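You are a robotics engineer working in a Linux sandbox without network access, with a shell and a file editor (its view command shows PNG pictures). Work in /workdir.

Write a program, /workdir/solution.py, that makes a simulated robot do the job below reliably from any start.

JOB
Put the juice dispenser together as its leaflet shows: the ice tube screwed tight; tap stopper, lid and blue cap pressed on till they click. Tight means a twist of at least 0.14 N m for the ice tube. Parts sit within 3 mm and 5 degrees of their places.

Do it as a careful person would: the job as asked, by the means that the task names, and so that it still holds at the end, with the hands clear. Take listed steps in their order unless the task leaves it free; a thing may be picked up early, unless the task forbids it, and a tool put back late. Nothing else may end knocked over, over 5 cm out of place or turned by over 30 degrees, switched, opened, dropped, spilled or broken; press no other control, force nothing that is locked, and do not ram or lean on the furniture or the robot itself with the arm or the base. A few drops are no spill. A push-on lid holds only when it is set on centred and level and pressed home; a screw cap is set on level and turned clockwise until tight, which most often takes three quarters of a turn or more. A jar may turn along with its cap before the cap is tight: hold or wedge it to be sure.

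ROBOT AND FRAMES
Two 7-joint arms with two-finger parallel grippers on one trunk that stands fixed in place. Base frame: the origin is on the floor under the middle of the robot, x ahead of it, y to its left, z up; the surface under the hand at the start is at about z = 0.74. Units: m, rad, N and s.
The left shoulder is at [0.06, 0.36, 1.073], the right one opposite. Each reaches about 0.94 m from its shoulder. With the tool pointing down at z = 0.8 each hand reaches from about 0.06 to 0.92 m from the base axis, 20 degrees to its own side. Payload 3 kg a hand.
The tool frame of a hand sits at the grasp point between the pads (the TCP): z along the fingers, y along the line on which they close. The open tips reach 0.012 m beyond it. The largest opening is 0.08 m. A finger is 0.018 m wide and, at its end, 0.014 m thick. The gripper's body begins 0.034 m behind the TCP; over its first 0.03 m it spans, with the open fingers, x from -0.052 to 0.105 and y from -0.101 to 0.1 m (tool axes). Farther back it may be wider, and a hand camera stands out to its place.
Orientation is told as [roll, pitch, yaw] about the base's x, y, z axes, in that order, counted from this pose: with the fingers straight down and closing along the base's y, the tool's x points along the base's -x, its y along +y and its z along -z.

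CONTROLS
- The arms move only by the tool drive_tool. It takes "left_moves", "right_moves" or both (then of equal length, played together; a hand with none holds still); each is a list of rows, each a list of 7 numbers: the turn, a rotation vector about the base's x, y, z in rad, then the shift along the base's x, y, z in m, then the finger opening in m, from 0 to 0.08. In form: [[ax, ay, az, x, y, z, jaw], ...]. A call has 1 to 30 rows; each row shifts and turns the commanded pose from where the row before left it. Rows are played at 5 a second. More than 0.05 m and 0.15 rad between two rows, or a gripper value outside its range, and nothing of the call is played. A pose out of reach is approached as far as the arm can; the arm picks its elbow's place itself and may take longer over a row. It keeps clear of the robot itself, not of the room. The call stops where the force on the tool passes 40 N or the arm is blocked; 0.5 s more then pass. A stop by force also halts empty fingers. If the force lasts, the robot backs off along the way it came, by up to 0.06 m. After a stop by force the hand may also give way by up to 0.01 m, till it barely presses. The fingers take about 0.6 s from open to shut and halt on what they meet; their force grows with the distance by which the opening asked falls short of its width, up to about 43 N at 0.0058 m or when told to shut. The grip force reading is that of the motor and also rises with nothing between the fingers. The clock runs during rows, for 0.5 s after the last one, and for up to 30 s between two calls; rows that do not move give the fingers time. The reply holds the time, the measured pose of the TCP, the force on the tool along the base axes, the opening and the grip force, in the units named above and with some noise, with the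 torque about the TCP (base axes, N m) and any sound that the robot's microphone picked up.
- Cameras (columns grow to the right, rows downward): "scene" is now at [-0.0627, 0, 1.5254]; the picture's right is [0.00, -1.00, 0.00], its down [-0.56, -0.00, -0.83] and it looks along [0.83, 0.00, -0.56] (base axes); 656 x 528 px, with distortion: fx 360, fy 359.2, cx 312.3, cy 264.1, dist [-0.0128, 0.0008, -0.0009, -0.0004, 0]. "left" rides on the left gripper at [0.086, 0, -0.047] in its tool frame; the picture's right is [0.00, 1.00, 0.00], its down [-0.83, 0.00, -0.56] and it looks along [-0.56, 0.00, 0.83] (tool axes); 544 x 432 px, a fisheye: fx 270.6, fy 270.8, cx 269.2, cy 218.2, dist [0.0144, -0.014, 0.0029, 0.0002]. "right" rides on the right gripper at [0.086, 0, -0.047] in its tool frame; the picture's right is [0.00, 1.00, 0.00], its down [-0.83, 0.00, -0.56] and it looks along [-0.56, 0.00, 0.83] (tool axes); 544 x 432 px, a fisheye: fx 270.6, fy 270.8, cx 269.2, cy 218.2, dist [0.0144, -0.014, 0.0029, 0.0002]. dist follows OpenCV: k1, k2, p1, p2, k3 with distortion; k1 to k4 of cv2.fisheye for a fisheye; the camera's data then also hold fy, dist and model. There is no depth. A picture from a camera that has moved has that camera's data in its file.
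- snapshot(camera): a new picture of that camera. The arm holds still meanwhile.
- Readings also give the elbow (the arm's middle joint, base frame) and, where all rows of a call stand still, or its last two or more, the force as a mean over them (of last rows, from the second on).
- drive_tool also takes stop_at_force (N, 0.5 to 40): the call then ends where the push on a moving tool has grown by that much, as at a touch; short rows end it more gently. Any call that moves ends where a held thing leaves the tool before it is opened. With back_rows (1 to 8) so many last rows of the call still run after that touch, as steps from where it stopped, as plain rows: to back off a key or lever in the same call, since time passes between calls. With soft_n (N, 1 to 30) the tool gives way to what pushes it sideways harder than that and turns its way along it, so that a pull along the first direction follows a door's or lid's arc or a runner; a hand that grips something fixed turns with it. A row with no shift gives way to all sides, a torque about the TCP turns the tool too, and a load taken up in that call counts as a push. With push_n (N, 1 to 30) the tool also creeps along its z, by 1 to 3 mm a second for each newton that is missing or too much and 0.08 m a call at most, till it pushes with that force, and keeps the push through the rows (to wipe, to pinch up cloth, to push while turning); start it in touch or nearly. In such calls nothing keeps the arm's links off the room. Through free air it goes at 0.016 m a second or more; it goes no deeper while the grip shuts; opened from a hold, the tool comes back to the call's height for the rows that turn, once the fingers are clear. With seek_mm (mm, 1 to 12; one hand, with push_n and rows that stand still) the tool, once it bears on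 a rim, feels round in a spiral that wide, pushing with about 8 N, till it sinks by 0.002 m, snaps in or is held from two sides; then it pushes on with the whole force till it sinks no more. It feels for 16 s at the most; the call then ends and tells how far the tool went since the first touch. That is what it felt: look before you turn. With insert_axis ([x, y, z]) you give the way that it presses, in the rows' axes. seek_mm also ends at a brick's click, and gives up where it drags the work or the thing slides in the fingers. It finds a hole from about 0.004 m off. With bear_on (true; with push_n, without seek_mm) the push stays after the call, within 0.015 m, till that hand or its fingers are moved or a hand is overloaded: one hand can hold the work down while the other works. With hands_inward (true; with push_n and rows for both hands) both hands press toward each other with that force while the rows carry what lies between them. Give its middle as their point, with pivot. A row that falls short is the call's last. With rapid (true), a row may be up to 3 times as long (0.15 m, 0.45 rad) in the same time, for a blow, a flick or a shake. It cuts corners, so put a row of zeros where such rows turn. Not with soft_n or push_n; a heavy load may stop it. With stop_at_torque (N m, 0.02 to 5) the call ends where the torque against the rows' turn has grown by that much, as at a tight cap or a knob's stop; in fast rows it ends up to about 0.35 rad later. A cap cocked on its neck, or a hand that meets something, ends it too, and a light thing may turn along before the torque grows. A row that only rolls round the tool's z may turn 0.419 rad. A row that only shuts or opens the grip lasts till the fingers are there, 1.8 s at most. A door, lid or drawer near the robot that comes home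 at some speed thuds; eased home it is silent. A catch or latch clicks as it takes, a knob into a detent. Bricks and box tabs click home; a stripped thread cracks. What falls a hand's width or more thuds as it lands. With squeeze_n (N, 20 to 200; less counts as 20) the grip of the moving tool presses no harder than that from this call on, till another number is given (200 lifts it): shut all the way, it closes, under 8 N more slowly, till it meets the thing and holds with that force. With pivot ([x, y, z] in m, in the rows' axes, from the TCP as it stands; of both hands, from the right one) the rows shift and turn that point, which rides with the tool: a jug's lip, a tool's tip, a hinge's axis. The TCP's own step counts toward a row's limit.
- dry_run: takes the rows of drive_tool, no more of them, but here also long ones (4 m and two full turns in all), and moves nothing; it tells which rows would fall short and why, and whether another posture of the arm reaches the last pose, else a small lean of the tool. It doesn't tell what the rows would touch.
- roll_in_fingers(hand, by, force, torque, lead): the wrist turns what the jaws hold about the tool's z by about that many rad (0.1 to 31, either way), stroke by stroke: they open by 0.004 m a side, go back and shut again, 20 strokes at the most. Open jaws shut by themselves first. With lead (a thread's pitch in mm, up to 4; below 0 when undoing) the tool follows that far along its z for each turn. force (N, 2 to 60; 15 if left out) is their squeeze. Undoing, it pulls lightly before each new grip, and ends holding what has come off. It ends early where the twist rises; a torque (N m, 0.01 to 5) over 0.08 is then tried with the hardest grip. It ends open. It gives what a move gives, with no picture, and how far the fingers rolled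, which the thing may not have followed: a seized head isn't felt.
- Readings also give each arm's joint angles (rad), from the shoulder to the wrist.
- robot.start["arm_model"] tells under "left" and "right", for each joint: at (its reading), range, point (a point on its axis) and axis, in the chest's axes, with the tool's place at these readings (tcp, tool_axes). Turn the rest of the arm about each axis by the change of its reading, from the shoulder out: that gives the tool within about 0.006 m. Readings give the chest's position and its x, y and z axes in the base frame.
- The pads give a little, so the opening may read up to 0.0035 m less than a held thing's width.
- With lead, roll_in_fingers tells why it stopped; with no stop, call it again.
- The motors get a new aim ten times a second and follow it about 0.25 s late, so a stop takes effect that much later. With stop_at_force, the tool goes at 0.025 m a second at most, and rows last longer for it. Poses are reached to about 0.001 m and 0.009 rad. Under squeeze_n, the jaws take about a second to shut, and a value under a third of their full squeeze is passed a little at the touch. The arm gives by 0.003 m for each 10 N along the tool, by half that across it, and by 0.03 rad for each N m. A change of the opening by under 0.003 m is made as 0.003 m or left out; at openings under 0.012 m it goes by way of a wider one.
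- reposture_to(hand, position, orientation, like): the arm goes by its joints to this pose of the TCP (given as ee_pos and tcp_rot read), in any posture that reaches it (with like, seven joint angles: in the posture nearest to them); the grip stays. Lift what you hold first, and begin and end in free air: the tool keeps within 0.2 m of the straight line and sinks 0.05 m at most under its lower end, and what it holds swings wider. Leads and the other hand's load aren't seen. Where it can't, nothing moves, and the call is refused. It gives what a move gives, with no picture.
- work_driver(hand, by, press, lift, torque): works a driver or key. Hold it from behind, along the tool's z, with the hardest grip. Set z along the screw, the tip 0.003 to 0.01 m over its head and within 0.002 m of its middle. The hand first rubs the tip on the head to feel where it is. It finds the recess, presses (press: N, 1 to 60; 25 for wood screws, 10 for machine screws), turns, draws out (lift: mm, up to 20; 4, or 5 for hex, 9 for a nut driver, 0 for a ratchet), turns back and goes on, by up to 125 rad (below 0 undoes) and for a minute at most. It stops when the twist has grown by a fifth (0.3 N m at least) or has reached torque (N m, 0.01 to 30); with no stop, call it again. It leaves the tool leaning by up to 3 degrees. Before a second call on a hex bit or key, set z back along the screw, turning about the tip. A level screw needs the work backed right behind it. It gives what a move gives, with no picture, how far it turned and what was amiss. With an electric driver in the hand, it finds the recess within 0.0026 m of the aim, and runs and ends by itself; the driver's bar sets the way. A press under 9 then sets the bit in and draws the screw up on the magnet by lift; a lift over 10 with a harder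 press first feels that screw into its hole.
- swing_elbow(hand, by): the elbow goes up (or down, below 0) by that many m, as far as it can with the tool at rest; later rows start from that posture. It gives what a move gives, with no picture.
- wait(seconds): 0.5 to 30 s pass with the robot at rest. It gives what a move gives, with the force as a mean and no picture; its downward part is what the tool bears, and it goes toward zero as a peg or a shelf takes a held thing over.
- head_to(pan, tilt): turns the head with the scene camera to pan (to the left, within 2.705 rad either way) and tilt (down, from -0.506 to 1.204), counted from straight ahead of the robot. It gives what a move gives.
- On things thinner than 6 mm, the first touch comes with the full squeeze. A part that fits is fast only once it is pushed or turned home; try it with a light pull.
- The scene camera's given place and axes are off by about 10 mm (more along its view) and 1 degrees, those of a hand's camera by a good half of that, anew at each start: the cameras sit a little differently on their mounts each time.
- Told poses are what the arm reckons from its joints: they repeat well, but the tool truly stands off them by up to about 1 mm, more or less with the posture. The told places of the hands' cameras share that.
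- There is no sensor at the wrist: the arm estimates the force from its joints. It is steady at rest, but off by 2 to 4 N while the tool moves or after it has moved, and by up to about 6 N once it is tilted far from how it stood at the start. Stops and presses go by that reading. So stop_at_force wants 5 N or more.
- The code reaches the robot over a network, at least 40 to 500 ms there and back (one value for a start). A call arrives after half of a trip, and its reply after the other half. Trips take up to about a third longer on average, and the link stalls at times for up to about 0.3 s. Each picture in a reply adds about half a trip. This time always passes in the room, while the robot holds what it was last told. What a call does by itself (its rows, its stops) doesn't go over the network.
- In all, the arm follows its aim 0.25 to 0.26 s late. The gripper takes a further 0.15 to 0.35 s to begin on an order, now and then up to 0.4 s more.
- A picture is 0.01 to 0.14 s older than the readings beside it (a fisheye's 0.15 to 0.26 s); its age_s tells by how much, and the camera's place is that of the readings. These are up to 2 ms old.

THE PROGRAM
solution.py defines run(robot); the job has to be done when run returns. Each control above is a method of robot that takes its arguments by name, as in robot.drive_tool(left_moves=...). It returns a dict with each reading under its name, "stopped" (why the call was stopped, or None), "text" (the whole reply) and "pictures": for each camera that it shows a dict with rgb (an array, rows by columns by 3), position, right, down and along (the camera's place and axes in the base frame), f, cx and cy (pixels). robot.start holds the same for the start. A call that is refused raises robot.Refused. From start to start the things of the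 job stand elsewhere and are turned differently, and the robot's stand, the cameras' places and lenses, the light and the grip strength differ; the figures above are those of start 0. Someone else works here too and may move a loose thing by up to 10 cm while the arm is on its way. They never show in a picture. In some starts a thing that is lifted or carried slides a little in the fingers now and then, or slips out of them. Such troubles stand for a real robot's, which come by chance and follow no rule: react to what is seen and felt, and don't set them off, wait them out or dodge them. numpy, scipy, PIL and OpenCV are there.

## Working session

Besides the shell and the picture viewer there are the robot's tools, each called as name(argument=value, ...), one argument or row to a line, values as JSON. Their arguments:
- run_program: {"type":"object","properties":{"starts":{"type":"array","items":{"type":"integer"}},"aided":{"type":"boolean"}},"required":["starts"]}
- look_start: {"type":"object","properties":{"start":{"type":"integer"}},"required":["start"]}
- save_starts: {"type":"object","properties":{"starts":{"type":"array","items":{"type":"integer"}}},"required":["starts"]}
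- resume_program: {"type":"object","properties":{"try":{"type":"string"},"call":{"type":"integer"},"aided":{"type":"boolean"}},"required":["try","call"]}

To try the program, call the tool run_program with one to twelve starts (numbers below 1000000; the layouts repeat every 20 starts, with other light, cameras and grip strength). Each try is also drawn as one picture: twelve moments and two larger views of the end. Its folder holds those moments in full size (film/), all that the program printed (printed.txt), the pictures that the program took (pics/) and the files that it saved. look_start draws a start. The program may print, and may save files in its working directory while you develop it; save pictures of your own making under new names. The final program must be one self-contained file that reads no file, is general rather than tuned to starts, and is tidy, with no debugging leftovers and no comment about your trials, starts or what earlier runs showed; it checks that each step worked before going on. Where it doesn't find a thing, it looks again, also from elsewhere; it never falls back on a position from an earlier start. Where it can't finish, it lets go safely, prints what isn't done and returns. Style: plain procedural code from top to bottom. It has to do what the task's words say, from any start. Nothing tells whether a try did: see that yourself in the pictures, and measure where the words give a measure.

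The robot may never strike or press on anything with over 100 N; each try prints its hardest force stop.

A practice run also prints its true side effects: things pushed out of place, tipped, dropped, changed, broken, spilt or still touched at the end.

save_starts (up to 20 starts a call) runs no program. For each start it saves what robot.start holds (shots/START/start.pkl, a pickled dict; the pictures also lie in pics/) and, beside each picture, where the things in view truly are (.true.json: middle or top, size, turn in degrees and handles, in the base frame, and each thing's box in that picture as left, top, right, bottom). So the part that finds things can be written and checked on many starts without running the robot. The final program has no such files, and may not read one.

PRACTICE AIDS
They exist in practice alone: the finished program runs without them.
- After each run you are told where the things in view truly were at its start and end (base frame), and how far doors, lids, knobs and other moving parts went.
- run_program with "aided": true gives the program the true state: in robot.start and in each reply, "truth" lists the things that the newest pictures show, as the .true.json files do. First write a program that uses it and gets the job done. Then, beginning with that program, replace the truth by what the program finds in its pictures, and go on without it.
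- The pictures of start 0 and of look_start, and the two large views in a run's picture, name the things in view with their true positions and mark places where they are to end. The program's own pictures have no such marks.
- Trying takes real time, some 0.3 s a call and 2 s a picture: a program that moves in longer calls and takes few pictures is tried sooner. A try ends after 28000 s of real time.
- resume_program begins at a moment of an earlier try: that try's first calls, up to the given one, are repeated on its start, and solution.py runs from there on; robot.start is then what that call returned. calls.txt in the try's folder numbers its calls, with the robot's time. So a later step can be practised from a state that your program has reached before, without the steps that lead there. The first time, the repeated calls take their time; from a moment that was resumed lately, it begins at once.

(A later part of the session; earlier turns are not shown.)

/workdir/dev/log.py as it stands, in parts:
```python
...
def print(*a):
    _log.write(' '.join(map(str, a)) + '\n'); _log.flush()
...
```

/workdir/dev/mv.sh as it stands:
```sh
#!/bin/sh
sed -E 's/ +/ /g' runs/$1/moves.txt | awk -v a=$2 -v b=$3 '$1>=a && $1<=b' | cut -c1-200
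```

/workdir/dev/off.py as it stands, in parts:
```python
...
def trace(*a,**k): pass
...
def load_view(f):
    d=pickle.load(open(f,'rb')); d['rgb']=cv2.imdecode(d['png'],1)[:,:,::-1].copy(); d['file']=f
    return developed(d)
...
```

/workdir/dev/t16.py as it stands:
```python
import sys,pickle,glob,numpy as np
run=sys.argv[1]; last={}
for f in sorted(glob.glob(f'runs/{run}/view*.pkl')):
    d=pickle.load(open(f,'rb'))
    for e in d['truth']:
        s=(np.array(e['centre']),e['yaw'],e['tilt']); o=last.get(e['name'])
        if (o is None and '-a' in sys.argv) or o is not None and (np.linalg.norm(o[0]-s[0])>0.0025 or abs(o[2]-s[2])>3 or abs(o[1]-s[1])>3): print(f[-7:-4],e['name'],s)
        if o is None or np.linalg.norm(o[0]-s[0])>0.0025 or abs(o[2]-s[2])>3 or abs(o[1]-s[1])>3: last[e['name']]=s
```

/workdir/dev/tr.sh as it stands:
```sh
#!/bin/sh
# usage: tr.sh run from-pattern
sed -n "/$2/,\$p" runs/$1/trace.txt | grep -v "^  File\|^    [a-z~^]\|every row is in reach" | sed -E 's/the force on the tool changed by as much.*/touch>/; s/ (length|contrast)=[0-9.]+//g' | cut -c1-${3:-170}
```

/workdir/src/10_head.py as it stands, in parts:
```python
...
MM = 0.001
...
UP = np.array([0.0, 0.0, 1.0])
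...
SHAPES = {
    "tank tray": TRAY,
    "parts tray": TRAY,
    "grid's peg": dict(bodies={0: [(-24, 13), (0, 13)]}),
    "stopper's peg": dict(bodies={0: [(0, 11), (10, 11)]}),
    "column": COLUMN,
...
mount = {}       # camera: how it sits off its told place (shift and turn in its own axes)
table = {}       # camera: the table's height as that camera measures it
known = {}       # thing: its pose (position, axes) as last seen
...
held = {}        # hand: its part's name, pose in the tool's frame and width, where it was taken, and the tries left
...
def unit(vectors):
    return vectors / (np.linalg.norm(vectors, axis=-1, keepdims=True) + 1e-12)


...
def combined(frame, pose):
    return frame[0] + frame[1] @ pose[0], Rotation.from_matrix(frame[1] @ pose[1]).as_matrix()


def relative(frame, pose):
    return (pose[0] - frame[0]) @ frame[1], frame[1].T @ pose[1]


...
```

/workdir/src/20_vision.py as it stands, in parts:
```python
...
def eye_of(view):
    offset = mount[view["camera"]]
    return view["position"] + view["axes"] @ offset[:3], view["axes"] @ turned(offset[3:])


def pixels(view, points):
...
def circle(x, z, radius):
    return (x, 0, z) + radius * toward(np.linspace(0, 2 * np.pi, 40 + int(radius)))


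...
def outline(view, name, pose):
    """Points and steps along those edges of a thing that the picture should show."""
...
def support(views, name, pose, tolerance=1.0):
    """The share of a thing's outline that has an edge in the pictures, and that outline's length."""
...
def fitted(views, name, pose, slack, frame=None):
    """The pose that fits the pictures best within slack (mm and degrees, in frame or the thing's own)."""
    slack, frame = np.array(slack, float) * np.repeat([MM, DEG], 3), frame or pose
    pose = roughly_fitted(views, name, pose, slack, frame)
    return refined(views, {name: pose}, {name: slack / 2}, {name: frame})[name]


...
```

```bash
cd /workdir && python3 dev/t16.py 032_start223 | head -20; sh dev/mv.sh 032_start223 44 70; echo; python3 dev/t16.py 032_start231 | head; sh dev/mv.sh 032_start231 60 70; echo; sh dev/tr.sh 032_start227 "= cup" 200 | grep -B3 -A3 "40 N"; python3 dev/t16.py 032_start227
```

```text
012 dispenser stand (array([0.573, 0.155, 0.808]), -70.0, 0)
014 drip cup (array([ 0.437, -0.081,  0.754]), -87.0, 0)
019 drip cup (array([0.463, 0.117, 0.827]), -44.0, 1)
020 drip cup (array([0.515, 0.135, 0.779]), -44.0, 0)
021 drip cup (array([0.516, 0.135, 0.762]), -44.0, 0)
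023 drip grid (array([0.463, 0.116, 0.837]), -24.0, 0)
024 drip grid (array([0.514, 0.134, 0.789]), -23.0, 1)
025 drip grid (array([0.515, 0.135, 0.771]), -22.0, 0)
027 dispenser tank (array([0.563, 0.217, 0.982]), -71.0, 0)
028 dispenser tank (array([0.584, 0.159, 0.955]), -71.0, 0)
029 dispenser tank (array([0.584, 0.16 , 0.912]), -70.0, 0)
031 tap stopper (array([0.481, 0.122, 0.924]), -84.0, 0)
032 tap stopper (array([0.515, 0.134, 0.909]), -84.0, 0)
033 tap stopper (array([0.514, 0.136, 0.882]), -83.0, 0)
034 ice tube (array([0.605, 0.166, 1.086]), -97.0, 0)
035 ice tube (array([0.606, 0.168, 0.956]), -98.0, 0)
036 dispenser stand (array([0.571, 0.157, 0.808]), -72.0, 0)
036 drip cup (array([0.512, 0.139, 0.762]), -45.0, 0)
036 drip grid (array([0.512, 0.139, 0.771]), -24.0, 0)
036 ice tube (array([0.604, 0.167, 0.934]), -99.0, 0)
44 drive r t=77.3 (399.1 -380.6 1100.7) rot(0.3 -0.3 0.1) open 80.0 grip 0 F(1.2 -1.4 -1.8) M[-0.03 0.08 -0.22] q[-0.51 -0.74 0.38 2.62 0.28 1.24 -0.31] {}
45 repos r t=78.9 (399.9 -379.8 1100.4) rot(0.2 -0.2 0.3) open 80.0 grip 0 F(-0.3 -1.0 -0.8) M[ 0.03 -0.16 -0.13] q[-0.09 -0.68 0.03 2.63 0.02 1.2 -0.08] {'position': [0.4, -0.38, 1.1], 'orientation':
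46 drive l t=81.8 (547.6 116.7 959.8) rot(0.2 0.1 0.2) open 49.9 grip 0 F(-0.3 0.0 0.3) M[-0.04 0.09 -0.02] q[ 0.44 0.13 0.02 2.2 -0.01 0.8 0.47] {}
49 drive l t=84.8 (548.5 116.3 901.3) rot(-0.3 -0.3 -0.4) open 49.9 grip 0 F(0.0 -1.0 0.6) M[-0.01 0.1 -0.19] q[ 0.44 0.24 0.03 2.24 -0.01 0.65 0.46] {}
50 drive l t=86.9 (547.8 117.5 869.8) rot(0.0 0.1 0.1) open 49.9 grip 0 F(0.5 -0.3 0.2) M[-0.07 -0.02 0. ] q[ 0.44 0.31 0.02 2.24 -0.01 0.6 0.47] {'stop_at_force': 8}
51 drive l t=89.0 (547.5 117.2 869.8) rot(0.0 0.0 -0.1) open 29.0 grip 36 F(0.4 -2.2 0.8) M[-0.08 -0.02 -0.36] q[ 0.44 0.31 0.02 2.24 -0.02 0.59 0.47] {'squeeze_n': 200}
52 drive l t=94.1 (547.8 147.2 875.5) rot(0.0 0.0 19.6) open 29.0 grip 36 F(-0.4 -0.7 -3.2) M[-0.13 -0.04 -0.16] q[ 0.44 0.26 -0.03 2.29 0.01 0.59 0.74] {}
53 drive l t=95.4 (548.4 146.7 875.9) rot(0.0 0.0 19.6) open 49.9 grip 0 F(-0.2 0.4 0.2) M[-0.24 -0.12 0.06] q[ 0.44 0.27 -0.03 2.28 0.01 0.59 0.74] {}
54 drive l t=96.5 (548.4 146.8 936.2) rot(0.0 0.0 19.6) open 49.9 grip 0 F(-0.1 0.2 -0.8) M[-0.17 -0.06 -0.03] q[ 0.44 0.14 -0.03 2.27 0. 0.73 0.75] {}
55 drive l t=97.5 (548.2 146.9 949.8) rot(0.0 0.0 19.6) open 49.9 grip 0 F(-1.1 -0.2 -0.5) M[-0.1 -0.18 -0.18] q[ 0.44 0.12 -0.03 2.26 0. 0.76 0.75] {}
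56 drive l t=98.8 (556.9 168.9 979.9) rot(-0.1 -0.1 -0.1) open 49.9 grip 0 F(-0.1 -1.2 -0.3) M[ 0.03 -0.28 -0.2 ] q[ 0.39 0.07 -0.03 2.24 0. 0.83 0.36] {}
59 drive l t=103.2 (400.0 508.1 1099.4) rot(-0.2 0.0 -0.1) open 49.9 grip 0 F(-0.1 -0.9 0.3) M[ 0.03 -0.14 -0.11] q[ 0.05 -0.63 -0.4 2.55 -0.25 1.19 -0.19] {}
60 repos l t=104.1 (399.9 508.1 1100.4) rot(0.0 0.1 0.0) open 49.9 grip 0 F(-0.1 -1.0 -0.4) M[-0.01 0.06 -0.04] q[ 0.08 -0.63 -0.43 2.54 -0.27 1.2 -0.18] {'position': [0.4, 0.5086756434647243, 1.1], '
62 drive r t=107.5 (446.6 -51.5 837.8) rot(-0.3 -33.0 -1.4) open 71.9 grip 0 F(-0.1 -1.0 -0.4) M[ 0.02 -0.2 0.14] q[-1.3 -0.6 2.09 2.62 -0.25 -0.15 1.24] {}
65 drive r t=110.1 (447.8 -52.4 802.8) rot(0.1 -33.0 -1.6) open 71.9 grip 0 F(-0.5 -1.3 0.4) M[ 0.13 -0.06 0.17] q[-1.41 -0.7 2.21 2.59 -0.23 -0.23 1.28] {}
66 drive r t=112.5 (447.5 -51.6 774.4) rot(0.0 -33.0 -1.5) open 71.9 grip 0 F(1.4 -2.0 1.2) M[0.03 0.11 0.3 ] q[-1.46 -0.78 2.28 2.55 -0.21 -0.28 1.31] {'stop_at_force': 8}
68 drive r t=115.1 (447.1 -52.0 799.0) rot(0.2 -32.9 -1.6) open 71.9 grip 0 F(0.5 -0.1 -1.2) M[-0.17 -0.11 -0.26] q[-1.42 -0.71 2.22 2.58 -0.22 -0.24 1.28] {}
69 drive r t=116.0 (414.8 -51.6 804.0) rot(0.3 -33.0 -1.8) open 71.9 grip 0 F(1.3 -1.8 0.2) M[0.1 0.1 0.12] q[-1.28 -0.69 2.17 2.66 -0.18 -0.24 1.3 ] {}
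70 drive r t=117.2 (414.8 -50.8 854.3) rot(-0.4 -32.9 -1.2) open 71.9 grip 0 F(0.4 -0.3 0.3) M[-0.11 -0.08 0.14] q[-1.09 -0.55 1.96 2.7 -0.18 -0.11 1.22] {}

000 green mango bottle (array([ 0.695, -0.51 ,  0.814]), 10.0, 0)
001 green mango bottle (array([ 0.535, -0.595,  0.814]), -15.0, 0)
001 green mango bottle (array([ 0.695, -0.51 ,  0.814]), 10.0, 0)
002 green mango bottle (array([ 0.535, -0.595,  0.814]), -15.0, 0)
002 green mango bottle (array([ 0.695, -0.51 ,  0.814]), 10.0, 0)
003 green mango bottle (array([ 0.535, -0.595,  0.814]), -15.0, 0)
003 green mango bottle (array([ 0.695, -0.51 ,  0.814]), 10.0, 0)
004 green mango bottle (array([ 0.535, -0.595,  0.814]), -15.0, 0)
004 green mango bottle (array([ 0.695, -0.51 ,  0.814]), 10.0, 0)
005 green mango bottle (array([ 0.535, -0.595,  0.814]), -15.0, 0)
60 drive l t=103.8 (400.1 565.3 1099.7) rot(-0.1 0.1 0.2) open 50.0 grip 0 F(-0.6 -0.3 0.5) M[ 0.09 -0.01 0.23] q[-0.58 -0.48 0.03 2.48 0.02 1.14 -0.55] {}
61 repos l t=105.2 (400.5 565.2 1099.8) rot(0.0 0.1 0.2) open 50.0 grip 0 F(-0.2 -0.6 2.0) M[ 0. -0.12 -0.04] q[-0.2 -0.51 -0.31 2.48 -0.16 1.16 -0.4 ] {'position': [0.4, 0.5661145330129944, 1.1], 'or
63 drive r t=108.0 (356.8 -69.7 838.0) rot(0.0 -33.0 -35.6) open 72.0 grip 0 F(0.8 -1.0 0.8) M[-0.14 0.15 -0.2 ] q[-0.81 -0.63 1.91 2.68 0.08 0.35 1.68] {}
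66 drive r t=110.1 (356.5 -69.4 802.8) rot(0.1 -33.4 -35.7) open 72.0 grip 0 F(1.4 -0.5 0.3) M[-0.18 0.05 -0.15] q[-0.95 -0.69 2.07 2.66 0.12 0.27 1.7 ] {}
67 drive r t=112.2 (357.4 -69.6 778.6) rot(-0.5 -32.9 -35.4) open 72.0 grip 0 F(0.3 -0.1 2.8) M[-0.42 0.04 -0.14] q[-1.05 -0.73 2.18 2.63 0.14 0.22 1.7 ] {'stop_at_force': 8}
69 drive r t=114.5 (357.3 -69.0 803.5) rot(-0.3 -32.7 -35.4) open 72.0 grip 0 F(1.2 -1.2 -0.7) M[-0.25 0.11 -0.32] q[-0.96 -0.68 2.07 2.65 0.12 0.27 1.68] {}
70 drive r t=115.3 (330.1 -50.0 808.9) rot(-0.2 -32.9 -35.5) open 72.0 grip 0 F(1.0 -1.3 -0.2) M[-0.21 -0.04 -0.23] q[-0.84 -0.68 2.04 2.64 0.14 0.34 1.73] {}

  ===== cup 
[view 11 left t=78 call 47]
  is_there stand ERR(0.4 -0.0 0.8) yaw -0.6 share=0.77
    <call 51 drive_tool t=88.2: stopped in row 22 (left hand): the force on the tool passed its limit at 40 N (the readings are from after the stop); the commanded pose is now the measured one>
[view 12 left t=94 call 57]
  is_there stand ERR(0.4 0.6 0.7) yaw 0.1 share=0.80
  grasp  how=(-11.3 33.0 9.0) room=5.46 reach=-354.08
000 green mango bottle (array([ 0.695, -0.51 ,  0.814]), 10.0, 0)
001 green mango bottle (array([ 0.535, -0.595,  0.814]), -15.0, 0)
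001 green mango bottle (array([ 0.695, -0.51 ,  0.814]), 10.0, 0)
002 green mango bottle (array([ 0.535, -0.595,  0.814]), -15.0, 0)
002 green mango bottle (array([ 0.695, -0.51 ,  0.814]), 10.0, 0)
003 green mango bottle (array([ 0.535, -0.595,  0.814]), -15.0, 0)
003 green mango bottle (array([ 0.695, -0.51 ,  0.814]), 10.0, 0)
004 green mango bottle (array([ 0.535, -0.595,  0.814]), -15.0, 0)
004 green mango bottle (array([ 0.695, -0.51 ,  0.814]), 10.0, 0)
005 green mango bottle (array([ 0.535, -0.595,  0.814]), -15.0, 0)
005 green mango bottle (array([ 0.695, -0.51 ,  0.814]), 10.0, 0)
006 green mango bottle (array([ 0.535, -0.595,  0.814]), -15.0, 0)
006 green mango bottle (array([ 0.695, -0.51 ,  0.814]), 10.0, 0)
011 green mango bottle (array([ 0.535, -0.595,  0.814]), -15.0, 0)
011 green mango bottle (array([ 0.695, -0.51 ,  0.814]), 10.0, 0)
012 dispenser stand (array([0.452, 0.149, 0.808]), -72.0, 0)
012 green mango bottle (array([ 0.535, -0.595,  0.814]), -15.0, 0)
012 green mango bottle (array([ 0.695, -0.51 ,  0.814]), 10.0, 0)
014 drip cup (array([0.342, 0.114, 0.828]), -61.0, 0)
015 drip cup (array([0.394, 0.129, 0.779]), -61.0, 1)
016 drip cup (array([0.394, 0.129, 0.762]), -61.0, 0)
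018 drip grid (array([0.343, 0.114, 0.838]), -12.0, 0)
019 drip grid (array([0.395, 0.13 , 0.79 ]), -12.0, 1)
020 drip grid (array([0.394, 0.13 , 0.771]), -13.0, 0)
021 green mango bottle (array([ 0.535, -0.595,  0.814]), -15.0, 0)
021 green mango bottle (array([ 0.695, -0.51 ,  0.814]), 10.0, 0)
022 dispenser tank (array([0.448, 0.211, 0.981]), -68.0, 1)
022 green mango bottle (array([ 0.535, -0.595,  0.814]), -15.0, 0)
022 green mango bottle (array([ 0.695, -0.51 ,  0.814]), 10.0, 0)
023 dispenser tank (array([0.464, 0.154, 0.953]), -72.0, 1)
023 green mango bottle (array([ 0.535, -0.595,  0.814]), -15.0, 0)
023 green mango bottle (array([ 0.695, -0.51 ,  0.814]), 10.0, 0)
024 dispenser tank (array([0.464, 0.154, 0.912]), -72.0, 0)
024 green mango bottle (array([ 0.535, -0.595,  0.814]), -15.0, 0)
024 green mango bottle (array([ 0.695, -0.51 ,  0.814]), 10.0, 0)
026 tap stopper (array([0.36 , 0.12 , 0.924]), -60.0, 0)
027 tap stopper (array([0.393, 0.131, 0.91 ]), -60.0, 1)
028 tap stopper (array([0.394, 0.131, 0.882]), -60.0, 0)
028 green mango bottle (array([ 0.535, -0.595,  0.814]), -15.0, 0)
028 green mango bottle (array([ 0.695, -0.51 ,  0.814]), 10.0, 0)
029 ice tube (array([0.485, 0.159, 1.085]), -127.0, 0)
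029 green mango bottle (array([ 0.535, -0.595,  0.814]), -15.0, 0)
029 green mango bottle (array([ 0.695, -0.51 ,  0.814]), 10.0, 0)
030 ice tube (array([0.485, 0.16 , 0.957]), -127.0, 0)
030 green mango bottle (array([ 0.535, -0.595,  0.814]), -15.0, 0)
030 green mango bottle (array([ 0.695, -0.51 ,  0.814]), 10.0, 0)
031 ice tube (array([0.486, 0.159, 0.934]), -128.0, 0)
032 dispenser lid (array([0.585, 0.081, 1.056]), -55.0, 0)
033 dispenser lid (array([0.486, 0.16 , 1.044]), -55.0, 0)
034 tap stopper (array([0.393, 0.134, 0.882]), -61.0, 0)
034 dispenser lid (array([0.486, 0.161, 0.986]), -54.0, 0)
034 green mango bottle (array([ 0.535, -0.595,  0.814]), -15.0, 0)
035 ice tube cap (array([0.533, 0.122, 1.056]), -85.0, 0)
036 ice tube cap (array([0.487, 0.162, 1.038]), -85.0, 0)
```

```bash
cd /workdir && cat dev/t13.py; python3 dev/t13.py 032_start223 11 12 13 14
```

```text
import sys; sys.path.insert(0,'dev')
from off import *
run=sys.argv[1]; ims=[]
for i in sys.argv[2:]:
    v=load_view('runs/%s/view%03d.pkl'%(run,int(i)))
    for e in v['truth']:
        if e['name'] in ('tap stopper','drip grid','ice tube cap'): print(i,e['name'],np.round(e['centre'],3),e['tilt'])
    im=v['rgb'][::-1,::-1,::-1].copy(); cv2.putText(im,i,(5,20),0,0.7,(0,255,255),2); ims.append(im)
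rows=[np.hstack(ims[k:k+3]+[ims[0]*0]*(3-len(ims[k:k+3]))) for k in range(0,len(ims),3)]
cv2.imwrite('dev/a.png',np.vstack(rows))
11 drip grid [ 0.46 -0.15  0.77] 0
11 tap stopper [ 0.52 -0.11  0.76] 0
11 ice tube cap [ 0.58 -0.18  0.75] 0
12 drip grid [ 0.46 -0.15  0.77] 0
12 tap stopper [ 0.52 -0.11  0.76] 0
12 ice tube cap [ 0.58 -0.18  0.75] 0
13 drip grid [ 0.46 -0.15  0.77] 0
13 tap stopper [ 0.52 -0.11  0.76] 0
13 ice tube cap [ 0.58 -0.18  0.75] 0
14 drip grid [ 0.46 -0.15  0.77] 0
14 tap stopper [ 0.52 -0.11  0.76] 0
14 ice tube cap [ 0.58 -0.18  0.75] 0
```

```bash
cd /workdir && sh dev/tr.sh 032_start226 "= stopper" 170 | grep -v "is_there" | head -52; python3 dev/t16.py 032_start226 | grep -v bottle | tail -22; echo;  sh dev/tr.sh 032_start230 "" 200 | grep -B6 -A6 "fell short"
```

```text
  ===== stopper 
  grasp  how=(-14.0 25.0 15.0) room=9.23 reach=-370.83
[view 25 right t=230 call 138]
  shut  opening=26.70
[view 26 right t=245 call 147]
  grip stopper ERR(2.7 0.8 -0.2) tilt 1.6/0 share=0.67 shift=(-2.2 0.0 1.6) turn=(-0.4 1.7 -0.1)
    <call 149 drive_tool t=253.7: stopped in row 15 (left hand): touch>
[view 27 right t=257 call 153]
  grip stopper ERR(3.2 1.0 -0.0) tilt 0.3/2 share=0.66 shift=(0.0 -0.1 -0.2) turn=(0.3 -0.3 0.3)
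    <call 155 drive_tool t=261.6: stopped in row 7 (right hand): touch>
  lowered  touched=True proud=(0.3 0.6 9.6) heard=[]
Trouble: the stopper did not go into its place
[view 28 right t=279 call 168]
  grip stopper ERR(2.6 1.4 0.1) tilt 0.4/2 share=0.67 shift=(0.1 0.1 -0.0) turn=(0.2 0.0 0.0)
    <call 170 drive_tool t=287.9: stopped in row 16 (left hand): touch>
[view 29 right t=291 call 174]
  grip stopper ERR(3.1 0.8 -0.7) tilt 0.6/2 share=0.69 shift=(-0.6 -0.1 0.4) turn=(0.1 -0.5 -0.1)
    <call 176 drive_tool t=296.6: stopped in row 12 (right hand): touch>
  lowered  touched=True proud=(1.4 0.5 0.3) heard=[]
    <call 178 drive_tool t=304.0: heard: snap>
  pressed  proud=(2.3 0.5 -0.6) force=(5.9 -0.9 27.8) heard=['heard: snap']
  ===== tube 
  grasp  how=(-9.9 0.0 144.0) room=38.99 reach=-262.88
[view 30 left t=328 call 192]
  shut  opening=39.80
[view 31 left t=342 call 200]
  grip tube ERR(1.2 -0.4 -0.2) tilt 0.2/0 share=0.69 shift=(1.0 -1.0 -1.0) turn=(0.1 0.4 0.0)
[view 32 left t=352 call 204]
  grip tube ERR(0.2 -0.6 1.1) tilt 0.2/0 share=0.73 shift=(0.0 0.2 -0.3) turn=(-0.0 -0.2 -0.0)
    <call 206 drive_tool t=356.4: stopped in row 9 (left hand): touch>
  lowered  touched=True proud=(0.2 0.0 3.9) heard=[]
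    <call 207 roll_in_fingers t=410.1: stopped: the twist at the wrist rose to the torque asked for>
  rolled  rolled=12.53 stopped=the twist at the wrist rose to the torque asked for heard=[]
  ===== lid 
  grasp  how=(15.9 0.0 19.5) room=26.64 reach=-221.26
[view 33 right t=424 call 215]
  shut  opening=0.00
Trouble: the fingers did not close on the lid
[view 34 right t=440 call 225]
[view 35 right t=444 call 228]
[view 36 right t=465 call 231]
[view 37 right t=470 call 234]
  resting lid ERR(0.1 0.1 0.6) tilt 0.1/0 share=0.91 lean=0.09
  grasp  how=(16.5 0.0 19.5) room=36.87 reach=-256.44
[view 38 right t=494 call 238]
  shut  opening=55.00
[view 39 right t=506 call 245]
  grip lid ERR(1.0 0.2 -0.2) tilt 0.3/0 share=0.77 shift=(-0.9 -0.6 0.6) turn=(0.2 -0.1 0.0)
[view 40 right t=511 call 249]
  grip lid ERR(0.8 0.8 0.2) tilt 0.3/0 share=0.77 shift=(0.2 0.1 -0.0) turn=(-0.1 0.1 0.1)
    <call 251 drive_tool t=519.6: stopped in row 29 (right hand): touch>
  lowered  touched=True proud=(-0.4 0.8 0.9) heard=[]
018 drip grid (array([0.319, 0.052, 0.835]), 1.0, 0)
019 drip grid (array([0.373, 0.069, 0.788]), 1.0, 1)
020 drip grid (array([0.372, 0.069, 0.771]), 1.0, 0)
022 dispenser tank (array([0.425, 0.149, 0.982]), -73.0, 1)
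023 dispenser tank (array([0.441, 0.09 , 0.955]), -73.0, 0)
024 dispenser tank (array([0.442, 0.091, 0.912]), -73.0, 0)
026 tap stopper (array([0.337, 0.059, 0.923]), -59.0, 0)
027 tap stopper (array([0.368, 0.069, 0.909]), -59.0, 2)
028 tap stopper (array([0.334, 0.059, 0.923]), -60.0, 2)
029 tap stopper (array([0.368, 0.07 , 0.91 ]), -60.0, 2)
030 tap stopper (array([0.37 , 0.069, 0.882]), -60.0, 0)
031 ice tube (array([0.463, 0.097, 1.085]), -83.0, 0)
032 ice tube (array([0.462, 0.097, 0.956]), -83.0, 0)
033 ice tube (array([0.464, 0.096, 0.934]), -83.0, 0)
034 dispenser lid (array([ 0.527, -0.127,  0.759]), -96.0, 0)
034 ice tube cap (array([ 0.518, -0.241,  0.753]), -90.0, 0)
034 dispenser parts tray (array([ 0.488, -0.167,  0.754]), -90.0, 0)
039 dispenser lid (array([0.558, 0.014, 1.057]), -64.0, 0)
040 dispenser lid (array([0.464, 0.095, 1.044]), -64.0, 0)
041 dispenser lid (array([0.464, 0.097, 0.986]), -64.0, 0)
042 ice tube cap (array([0.51 , 0.058, 1.057]), -86.0, 0)
043 ice tube cap (array([0.465, 0.096, 1.037]), -86.0, 1)
sed: -e expression #1, char 0: no previous regular expression
```

```bash
cd /workdir && for s in 220 221 222 223 224 225 226 227 228 229 230 231; do echo "$s: "; sh dev/tr.sh 032_start$s "= stopper" 200 | sed '/= tube/,$d' | grep "grip stopper\|is_there stand\|lowered\|pressed\|is_there stopper"| cut -c1-130; done; sh dev/tr.sh 032_start230 "view 0" 200 | grep -B6 -A6 "fell short"
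```

```text
220: 
  is_there stopper ERR(-0.6 0.3 1.3) share=0.83
  grip stopper ERR(-0.4 -0.3 0.5) tilt 1.0/0 share=0.65 shift=(-0.2 0.4 -0.6) turn=(0.0 1.0 0.3)
  is_there stand ERR(1.4 0.0 0.6) yaw 1.4 share=0.66
  grip stopper ERR(0.4 0.6 0.6) tilt 0.6/1 share=0.71 shift=(-0.6 -0.2 0.6) turn=(0.2 -0.2 -0.2)
  is_there stand ERR(0.5 0.3 0.6) yaw 0.3 share=0.72
  lowered  touched=True proud=(0.2 -0.2 1.8) heard=[]
  pressed  proud=(0.7 0.4 0.2) force=(-6.8 -7.0 28.2) heard=['heard: snap']
221: 
  is_there stopper ERR(-0.4 0.5 0.3) share=0.82
  grip stopper ERR(0.9 0.3 0.1) tilt 0.7/0 share=0.76 shift=(-1.0 0.1 -0.2) turn=(0.2 -0.4 0.0)
  is_there stand ERR(0.5 0.3 0.5) yaw 0.2 share=0.79
  grip stopper ERR(1.2 0.2 0.7) tilt 0.2/1 share=0.74 shift=(-0.6 -0.1 0.3) turn=(0.2 -0.0 -0.2)
  is_there stand ERR(0.7 0.3 0.4) yaw 0.2 share=0.75
  lowered  touched=True proud=(-0.0 -0.3 1.2) heard=[]
  pressed  proud=(0.1 0.3 0.0) force=(2.9 -4.5 27.3) heard=['heard: snap']
222: 
  is_there stopper ERR(-1.0 -0.8 -0.5) share=0.79
  grip stopper ERR(0.6 1.0 -1.4) tilt 0.5/0 share=0.76 shift=(-0.1 1.3 0.2) turn=(0.1 -0.3 0.1)
  is_there stand ERR(0.5 0.0 -0.1) yaw -0.3 share=0.75
  grip stopper ERR(0.8 0.7 -0.1) tilt 0.5/0 share=0.72 shift=(-0.6 -0.1 0.2) turn=(-0.3 -0.5 -0.3)
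  is_there stand ERR(0.8 0.1 -0.1) yaw -0.3 share=0.75
  lowered  touched=True proud=(0.2 0.5 0.2) heard=[]
  pressed  proud=(0.5 0.7 -1.2) force=(-0.8 -3.8 26.3) heard=['heard: snap']
223: 
  is_there stopper ERR(0.2 0.0 0.3) share=0.80
  grip stopper ERR(0.7 0.2 -0.2) tilt 0.8/0 share=0.70 shift=(-0.5 -1.3 -0.6) turn=(-0.1 0.4 0.1)
  is_there stand ERR(0.3 0.4 0.5) yaw -0.2 share=0.75
  grip stopper ERR(0.8 0.4 -0.1) tilt 0.3/0 share=0.72 shift=(-0.6 0.0 0.3) turn=(0.2 -0.2 -0.2)
  is_there stand ERR(0.6 0.5 0.1) yaw -0.2 share=0.75
  lowered  touched=True proud=(-0.6 -0.2 0.7) heard=[]
  pressed  proud=(0.1 0.7 -0.8) force=(-1.3 -5.5 27.4) heard=['heard: snap']
224: 
  is_there stopper ERR(1.2 0.2 -0.2) share=0.84
  grip stopper ERR(1.7 1.1 -1.0) tilt 0.4/0 share=0.71 shift=(-0.9 0.8 0.1) turn=(-0.0 -0.3 -0.3)
  is_there stand ERR(2.0 1.6 0.5) yaw -0.0 share=0.76
  grip stopper ERR(2.2 1.8 -1.4) tilt 0.2/0 share=0.74 shift=(-0.5 0.1 0.4) turn=(-0.0 -0.1 0.0)
  is_there stand ERR(1.8 1.5 -0.3) yaw 0.0 share=0.77
  lowered  touched=True proud=(-0.3 0.1 -0.5) heard=[]
  pressed  proud=(0.1 0.2 -1.7) force=(-0.2 -8.0 26.4) heard=['heard: snap']
225: 
  is_there stopper ERR(0.1 0.3 -0.6) share=0.76
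  grip stopper ERR(0.5 -0.2 -1.4) tilt 0.4/0 share=0.57 shift=(-0.3 -0.8 0.7) turn=(-0.2 -0.6 -0.2)
  is_there stand ERR(1.0 0.8 0.2) yaw 0.0 share=0.64
  grip stopper ERR(1.6 0.3 -1.9) tilt 0.2/0 share=0.61 shift=(-0.5 0.1 0.4) turn=(0.0 0.2 -0.2)
  is_there stand ERR(1.6 0.5 -0.4) yaw -0.0 share=0.63
  lowered  touched=True proud=(0.2 0.9 -0.9) heard=[]
  pressed  proud=(0.6 0.9 -2.2) force=(-0.1 -9.2 26.7) heard=['heard: snap']
226: 
  is_there stopper ERR(0.2 0.4 0.3) share=0.75
  grip stopper ERR(2.7 0.8 -0.2) tilt 1.6/0 share=0.67 shift=(-2.2 0.0 1.6) turn=(-0.4 1.7 -0.1)
  is_there stand ERR(-0.4 0.3 0.3) yaw 0.3 share=0.70
  grip stopper ERR(3.2 1.0 -0.0) tilt 0.3/2 share=0.66 shift=(0.0 -0.1 -0.2) turn=(0.3 -0.3 0.3)
  is_there stand ERR(-0.2 0.2 0.4) yaw 0.4 share=0.68
  lowered  touched=True proud=(0.3 0.6 9.6) heard=[]
  grip stopper ERR(2.6 1.4 0.1) tilt 0.4/2 share=0.67 shift=(0.1 0.1 -0.0) turn=(0.2 0.0 0.0)
  is_there stand ERR(-0.6 0.4 0.4) yaw 0.4 share=0.69
  grip stopper ERR(3.1 0.8 -0.7) tilt 0.6/2 share=0.69 shift=(-0.6 -0.1 0.4) turn=(0.1 -0.5 -0.1)
  is_there stand ERR(-0.3 0.3 0.4) yaw 0.3 share=0.69
  lowered  touched=True proud=(1.4 0.5 0.3) heard=[]
  pressed  proud=(2.3 0.5 -0.6) force=(5.9 -0.9 27.8) heard=['heard: snap']
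227: 
  is_there stopper ERR(0.4 0.8 -0.3) share=0.80
  grip stopper ERR(0.5 0.9 -1.0) tilt 0.9/0 share=0.61 shift=(-0.7 0.5 0.7) turn=(-0.1 -0.9 -0.0)
  is_there stand ERR(1.2 0.7 -0.2) yaw -0.0 share=0.72
  grip stopper ERR(1.3 1.4 -1.5) tilt 1.0/1 share=0.67 shift=(-0.0 0.0 0.4) turn=(0.0 0.9 0.1)
  is_there stand ERR(1.1 0.7 -0.4) yaw 0.1 share=0.75
  lowered  touched=True proud=(-0.3 0.3 -0.3) heard=[]
  pressed  proud=(0.1 0.5 -1.4) force=(-0.8 -6.8 26.8) heard=['heard: snap']
228: 
  is_there stopper ERR(0.5 -0.7 0.9) share=0.68
  grip stopper ERR(3.7 -0.8 -0.9) tilt 1.5/0 share=0.64 shift=(-2.5 -0.5 1.4) turn=(0.1 1.6 0.1)
  is_there stand ERR(1.4 0.0 0.5) yaw 1.0 share=0.65
  grip stopper ERR(4.1 -0.7 -0.5) tilt 0.3/2 share=0.63 shift=(-0.0 0.0 -0.0) turn=(0.1 -0.2 -0.2)
  is_there stand ERR(1.2 -0.2 0.4) yaw 0.8 share=0.67
  lowered  touched=True proud=(0.4 0.7 0.4) heard=[]
  pressed  proud=(1.4 0.4 -0.8) force=(-2.3 -3.6 27.1) heard=['heard: snap']
229: 
  is_there stopper ERR(-1.1 0.0 0.8) share=0.82
  grip stopper ERR(0.4 0.3 0.3) tilt 1.0/1 share=0.74 shift=(-0.3 -0.0 0.2) turn=(-0.2 0.9 0.4)
  is_there stand ERR(0.4 0.2 -0.1) yaw -0.1 share=0.79
  grip stopper ERR(1.4 0.3 -0.6) tilt 1.0/1 share=0.77 shift=(-0.9 -0.3 0.5) turn=(0.1 -0.8 -0.4)
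  is_there stand ERR(0.3 0.0 0.0) yaw -0.1 share=0.79
  lowered  touched=True proud=(0.3 -0.1 1.1) heard=[]
  pressed  proud=(0.4 0.6 -0.5) force=(2.7 -5.3 25.6) heard=['heard: snap']
230: 
  is_there stopper ERR(-0.6 0.3 0.7) share=0.80
  grip stopper ERR(-1.0 0.6 -0.7) tilt 0.5/0 share=0.67 shift=(-0.6 -0.1 0.3) turn=(-0.2 0.4 0.3)
  is_there stand ERR(-0.8 0.2 -0.1) yaw -0.2 share=0.70
  grip stopper ERR(0.1 0.3 -1.1) tilt 0.4/1 share=0.78 shift=(-0.9 -0.3 0.7) turn=(-0.0 -0.2 -0.3)
  is_there stand ERR(-0.6 0.2 -0.2) yaw -0.1 share=0.69
  lowered  touched=True proud=(-0.6 0.4 0.1) heard=[]
  pressed  proud=(0.0 0.3 -1.2) force=(0.5 -3.4 28.7) heard=['heard: snap']
231: 
  is_there stopper ERR(-0.6 -0.5 0.3) share=0.81
  grip stopper ERR(0.1 0.3 -0.9) tilt 0.3/0 share=0.63 shift=(-0.6 0.5 0.4) turn=(0.2 0.4 0.3)
  is_there stand ERR(0.3 -0.3 -0.4) yaw 0.9 share=0.70
  grip stopper ERR(0.8 0.7 -1.4) tilt 0.4/1 share=0.68 shift=(-0.5 0.3 0.3) turn=(-0.4 0.0 -0.2)
  is_there stand ERR(-0.0 0.1 -0.5) yaw 0.5 share=0.72
  lowered  touched=True proud=(0.4 -0.0 0.3) heard=[]
  pressed  proud=(0.4 0.8 -0.9) force=(-0.3 -4.0 26.7) heard=['heard: snap']
[view 0 scene t=11 call 8]
    <call 9 drive_tool t=14.1: left hand out of reach, approached as far as the arm can: row 6 (row 6: joint 2, 4 at its end (1 is at the shoulder); short by 0.025 m and 0.035 rad)>
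    <call 10 drive_tool t=14.9: left hand out of reach, approached as far as the arm can: row 1 (row 1: joint 2, 4 at its end (1 is at the shoulder); short by 0.022 m and 0.035 rad)>
Trouble: the left hand fell short of its aim
[view 1 left t=17 call 13]
[view 2 left t=21 call 16]
[view 3 left t=26 call 19]
[view 4 left t=30 call 22]
  found stand ERR(-1.0 -0.3 0.6) yaw 0.3 score=1.32 share=0.82
  mount left  shift=(-0.6 -0.1 11.9) turn=(-0.2 -0.4 0.2) rough=0.23 table=740.26
```

```bash
cd /workdir && cat dev/off.py; cat > dev/t23.py <<'EOF'
import sys; sys.path.insert(0,'dev')
from off import *
ims=[]
for run,i in (('032_start226',27),('032_start228',None),('032_start221',None)):
    if i is None:
        import re
        t=open('runs/%s/trace.txt'%run).read()
        i=int(re.findall(r'\[view (\d+)[^\n]*\n  grip stopper',t)[0])
    v=load_view('runs/%s/view%03d.pkl'%(run,i))
    for e in v['truth']:
        if e['name']=='tap stopper': print(e)
    pose=known['stopper']
    pts,_=outline(v,'stopper',pose)
    px=pixels(v,pts); c=px.mean(0).astype(int); K=6; H=55
    im=cv2.resize(v['rgb'][c[1]-H:c[1]+H,c[0]-H:c[0]+H,::-1],None,fx=K,fy=K,interpolation=cv2.INTER_CUBIC)
    im=np.uint8(255*(im/255.)**0.6)
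    for p in px: cv2.circle(im,tuple(np.int32((p-c+H+0.5)*K)),1,(0,255,0),-1)
    ims.append(im[::-1,::-1])
cv2.imwrite('dev/a.png',np.hstack(ims))
EOF
python3 dev/t23.py
```

```text
import sys, glob, pickle, time, json
import numpy as np, cv2
sys.path.insert(0,'dev')
src=''.join(open(f).read() for f in sorted(glob.glob('src/*.py')))
def trace(*a,**k): pass
exec(compile(src,'src','exec'))
np.set_printoptions(precision=2,suppress=True,linewidth=170)
TN={'stand':'dispenser stand','cup':'drip cup','grid':'drip grid','tank':'dispenser tank','stopper':'tap stopper','tube':'ice tube','lid':'dispenser lid','cap':'ice tube cap','parts tray':'dispenser parts tray','tank tray':'dispenser tank tray'}
def true_pose(truth,name):
    t=[e for e in truth if e['name']==TN[name]]
    if not t: return None
    t=t[0]; a=np.radians(t['yaw']-90); c=np.array([*t['centre'][:2],t['foot_top_z'][0]])
    c=c-{'stand':0.035,'tank':0.0235}.get(name,0)*toward(a)
    return c,turned(a*UP)
def load_view(f):
    d=pickle.load(open(f,'rb')); d['rgb']=cv2.imdecode(d['png'],1)[:,:,::-1].copy(); d['file']=f
    return developed(d)
def load_run(d): return [load_view(f) for f in sorted(glob.glob(d+'/**/view*.pkl',recursive=True))]
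def reset():
    for c in ('scene','left','right'): mount[c],table[c]=np.zeros(6),0.74
    known.clear(); held.clear()
def draw(view,poses,sc=2,crop=None):
    im=cv2.resize(view['rgb'][:,:,::-1],None,fx=sc,fy=sc,interpolation=cv2.INTER_CUBIC); allu=[]
    for n,p in poses.items():
        e=edges_near(view,n,p,3)
        if not e: continue
        hit=(e[3]*np.exp(-0.5*e[4]**2)).max(1)
        u=(pixels(view,e[0])+0.5)*sc-0.5; allu.append(u)
        for q,h in zip(u,hit): cv2.circle(im,(int(round(q[0]*4)),int(round(q[1]*4))),4,(0,255,0) if h>0.45 else (255,0,255),-1,cv2.LINE_AA,2)
    if crop and allu:
        u=np.vstack(allu); lo=np.maximum(u.min(0)-crop,0).astype(int); hi=(u.max(0)+crop).astype(int); im=im[lo[1]:hi[1],lo[0]:hi[0]]
    return im[::-1,::-1].copy() if view['camera']!='scene' else im
from vis import tile
def newheld(h): return {k:(dict(name=g[0],pose=g[1]) if isinstance(g,tuple) else g) for k,g in h.items()}
{'name': 'tap stopper', 'centre': [0.368, 0.069, 0.909], 'size': [0.028, 0.028, 0.031], 'yaw': -59.0, 'tilt': 2, 'foot_top_z': [0.893, 0.925]}Traceback (most recent call last):
  File "/workdir/dev/t23.py", line 12, in <module>
    pose=known['stopper']
         ~~~~~^^^^^^^^^^^
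KeyError: 'stopper'
```

View /workdir/dev/a.png

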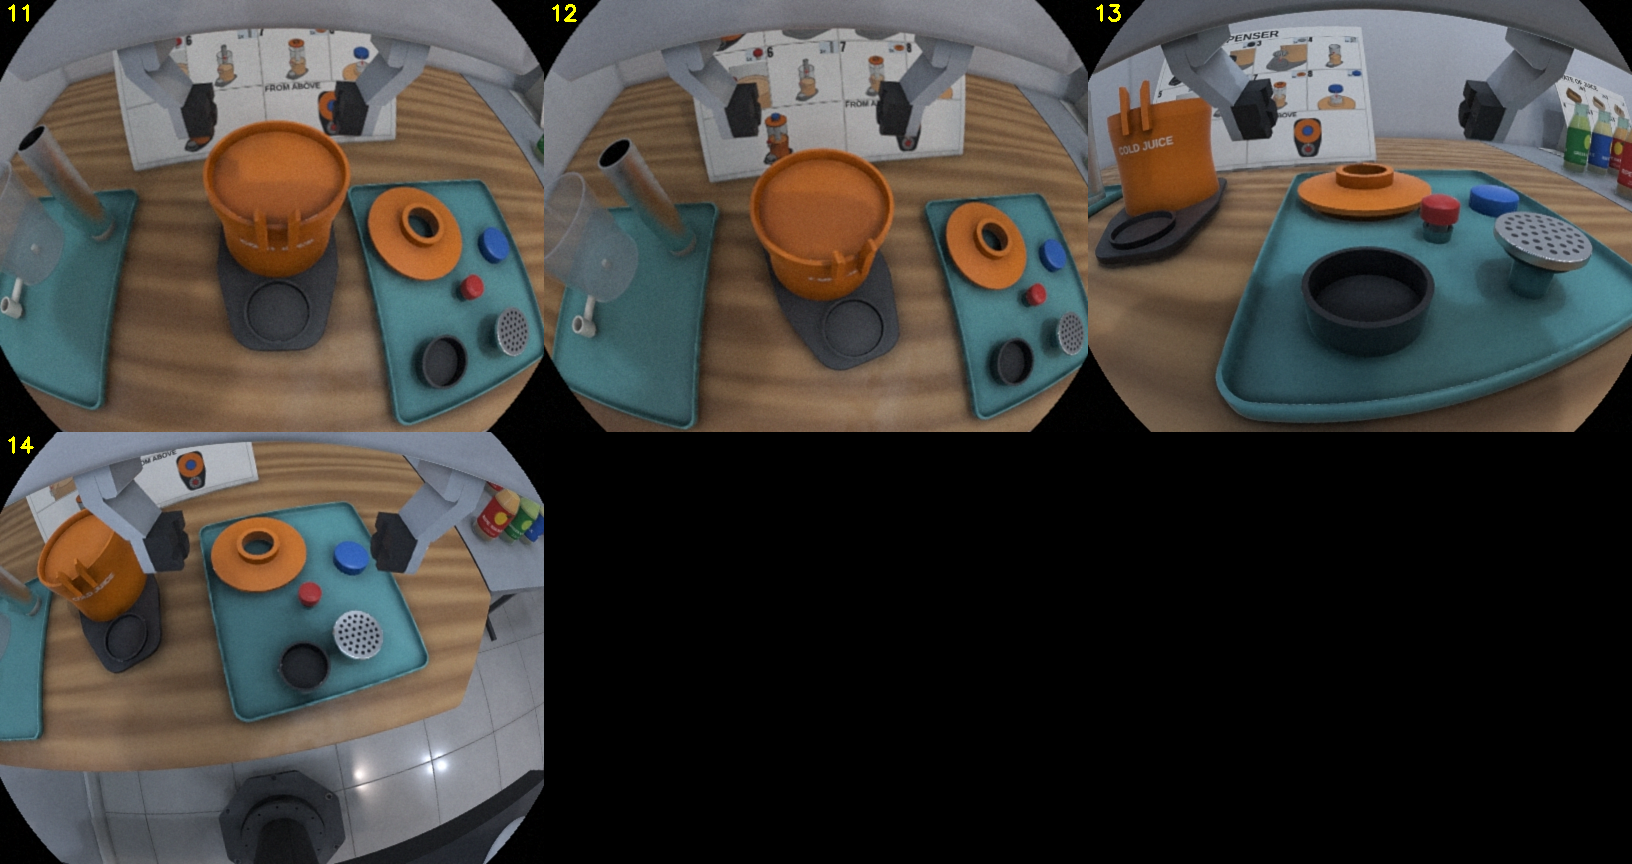

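```bash
cd /workdir && cat > dev/t23.py <<'EOF'
import sys,re; sys.path.insert(0,'dev')
from off import *
def use(v):
    known.clear(); known.update(v['known']); held.clear(); held.update(v['held']); mount.update(v['mount']); table.update(v['table'])
if __name__=='__main__':
  ims=[]
  for run in ('032_start226','032_start228','032_start221'):
    t=open('runs/%s/trace.txt'%run).read()
    i=int(re.findall(r'\[view (\d+)[^\n]*\n  grip stopper',t)[0])
    v=load_view('runs/%s/view%03d.pkl'%(run,i)); use(v)
    pose=known['stopper']
    pts,_=outline(v,'stopper',pose)
    px=pixels(v,pts); c=px.mean(0).astype(int); K=5; H=55
    im=cv2.resize(v['rgb'][c[1]-H:c[1]+H,c[0]-H:c[0]+H,::-1],None,fx=K,fy=K,interpolation=cv2.INTER_CUBIC)
    im=np.uint8(255*(im/255.)**0.6)
    for p in px: cv2.circle(im,tuple(np.int32((p-c+H+0.5)*K)),1,(0,255,0),-1)
    ims.append(im[::-1,::-1])
  cv2.imwrite('dev/a.png',np.hstack(ims))
EOF
python3 dev/t23.py
```

```text
(no output)
```

View /workdir/dev/a.png

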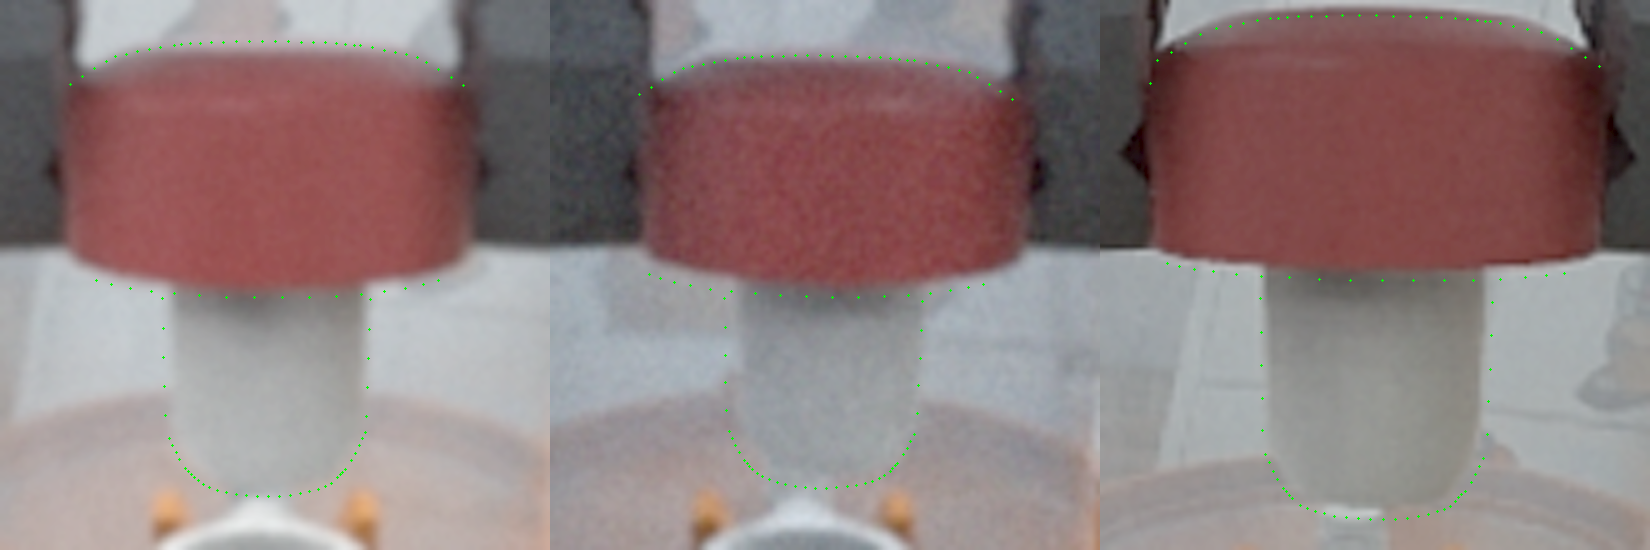

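```bash
cd /workdir && cat > dev/t24.py <<'EOF'
import sys,re; sys.path.insert(0,'dev')
from off import *
import off
def use(v):
    known.clear(); known.update(v['known']); held.clear(); held.update(v['held']); mount.update(v['mount']); table.update(v['table'])
V=[]
for run in sorted(glob.glob('runs/032_*')):
    t=open(run+'/trace.txt').read()
    i=int(re.findall(r'\[view (\d+)[^\n]*\n  grip stopper',t)[0])
    V.append(load_view('%s/view%03d.pkl'%(run,i)))
    v=load_view('%s/view%03d.pkl'%(run,i+1)); v['held']=V[-1]['held']; v['known']['stopper']=combined(v['tool'],v['held']['right']['pose']); V.append(v)
def setp(p):
    SHAPES['stopper']['bodies']={0:[(p[0],p[1]),(p[2],p[3]),(p[4],p[5]),(p[6],p[7]),(p[6],p[8]),(p[9],p[10]),(p[11],p[12]),(p[13],p[14])]}
p=np.array([0,5.5,1,6.3,3.3,7.0,16.8,7.0,13.9,28.2,13.7,30.2,10.3,30.8,7.])
def align():
    for v in V:
        use(v); pose=known['stopper']; ray=unit(pose[0]+0.015*UP-eye_of(v)[0])
        frame=pose[0]+0.015*UP,Rotation.align_vectors([ray],[UP])[0].as_matrix()
        v['pose']=fitted([v],'stopper',pose,(1,1,0.0001,0,0,0),frame)
def score():
    s=0
    for v in V:
        use(v); s+=support([v],'stopper',v['pose'],0.8)[0]
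    return s/len(V)
setp(p); 
for it,st in enumerate((0.4,0.3,0.2,0.1)):
    align(); best=score()
    for k in range(len(p)):
        if k==0: continue
        for d in (st,-st):
            while True:
                q=p.copy(); q[k]+=d; setp(q); s=score()
                if s>best+2e-4: best,p=s,q
                else: break
        setp(p)
    print(it,best,p)
for v in V:
    use(v); pose=fitted([v],'stopper',known['stopper'],(8,1,10,1,10,1),v['tool'])
    print(v['file'][9:18],(relative(v['tool'],pose)[0]-held['right']['pose'][0])/MM, round(support([v],'stopper',pose)[0],2))
EOF
time python3 dev/t24.py
```

```text
0 0.7022510161639829 [ 0.   4.7  1.8  6.3  4.5  6.6 16.8  7.  13.9 28.2 13.7 30.2 10.3 30.8  6.6]
1 0.7129814892537878 [ 0.   4.7  1.8  6.3  3.9  6.6 16.8  7.  13.9 28.5 13.7 30.2 10.3 30.8  6.9]
2 0.7149632212884517 [ 0.   4.7  1.8  6.3  3.7  6.6 16.8  7.  13.9 28.1 13.7 30.2 10.3 30.8  6.9]
3 0.7147251707309876 [ 0.   4.7  1.9  6.3  3.7  6.6 16.8  7.  13.9 28.1 13.7 30.2 10.4 30.8  6.9]
start220/ [ 0.35  0.6  -0.57] 0.73
start220/ [ 0.81  0.39 -0.65] 0.74
start221/ [-0.05  0.13 -0.53] 0.86
start221/ [ 0.01  0.17 -0.59] 0.85
start222/ [ 0.62  1.1  -0.  ] 0.79
start222/ [ 1.1   0.98 -0.36] 0.77
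start223/ [ 4.79 -0.97 -2.75] 0.59
start223/ [-0.16 -1.39 -0.79] 0.81
start224/ [ 0.32  0.68 -0.39] 0.81
start224/ [-0.14  0.83 -0.08] 0.79
start225/ [-0.35 -0.55  1.46] 0.69
start225/ [-0.73 -0.89  1.95] 0.67
start226/ [ 0.79 -0.14 -0.09] 0.74
start226/ [ 1.83 -0.03 -0.83] 0.68
start227/ [-0.61  0.43  1.98] 0.73
start227/ [0.35 0.61 0.64] 0.76
start228/ [ 4.16 -0.33 -2.12] 0.58
start228/ [ 5.17  0.08 -2.54] 0.56
start229/ [ 0.36 -0.47 -0.06] 0.85
start229/ [ 0.46 -0.5  -0.25] 0.88
start230/ [-0.64 -0.34  0.69] 0.83
start230/ [-0.75 -0.45  0.7 ] 0.87
start231/ [0.   0.46 0.3 ] 0.75
start231/ [-0.19  0.74  0.29] 0.79
real	0m17.207s
user	0m22.104s
sys	0m0.365s
```

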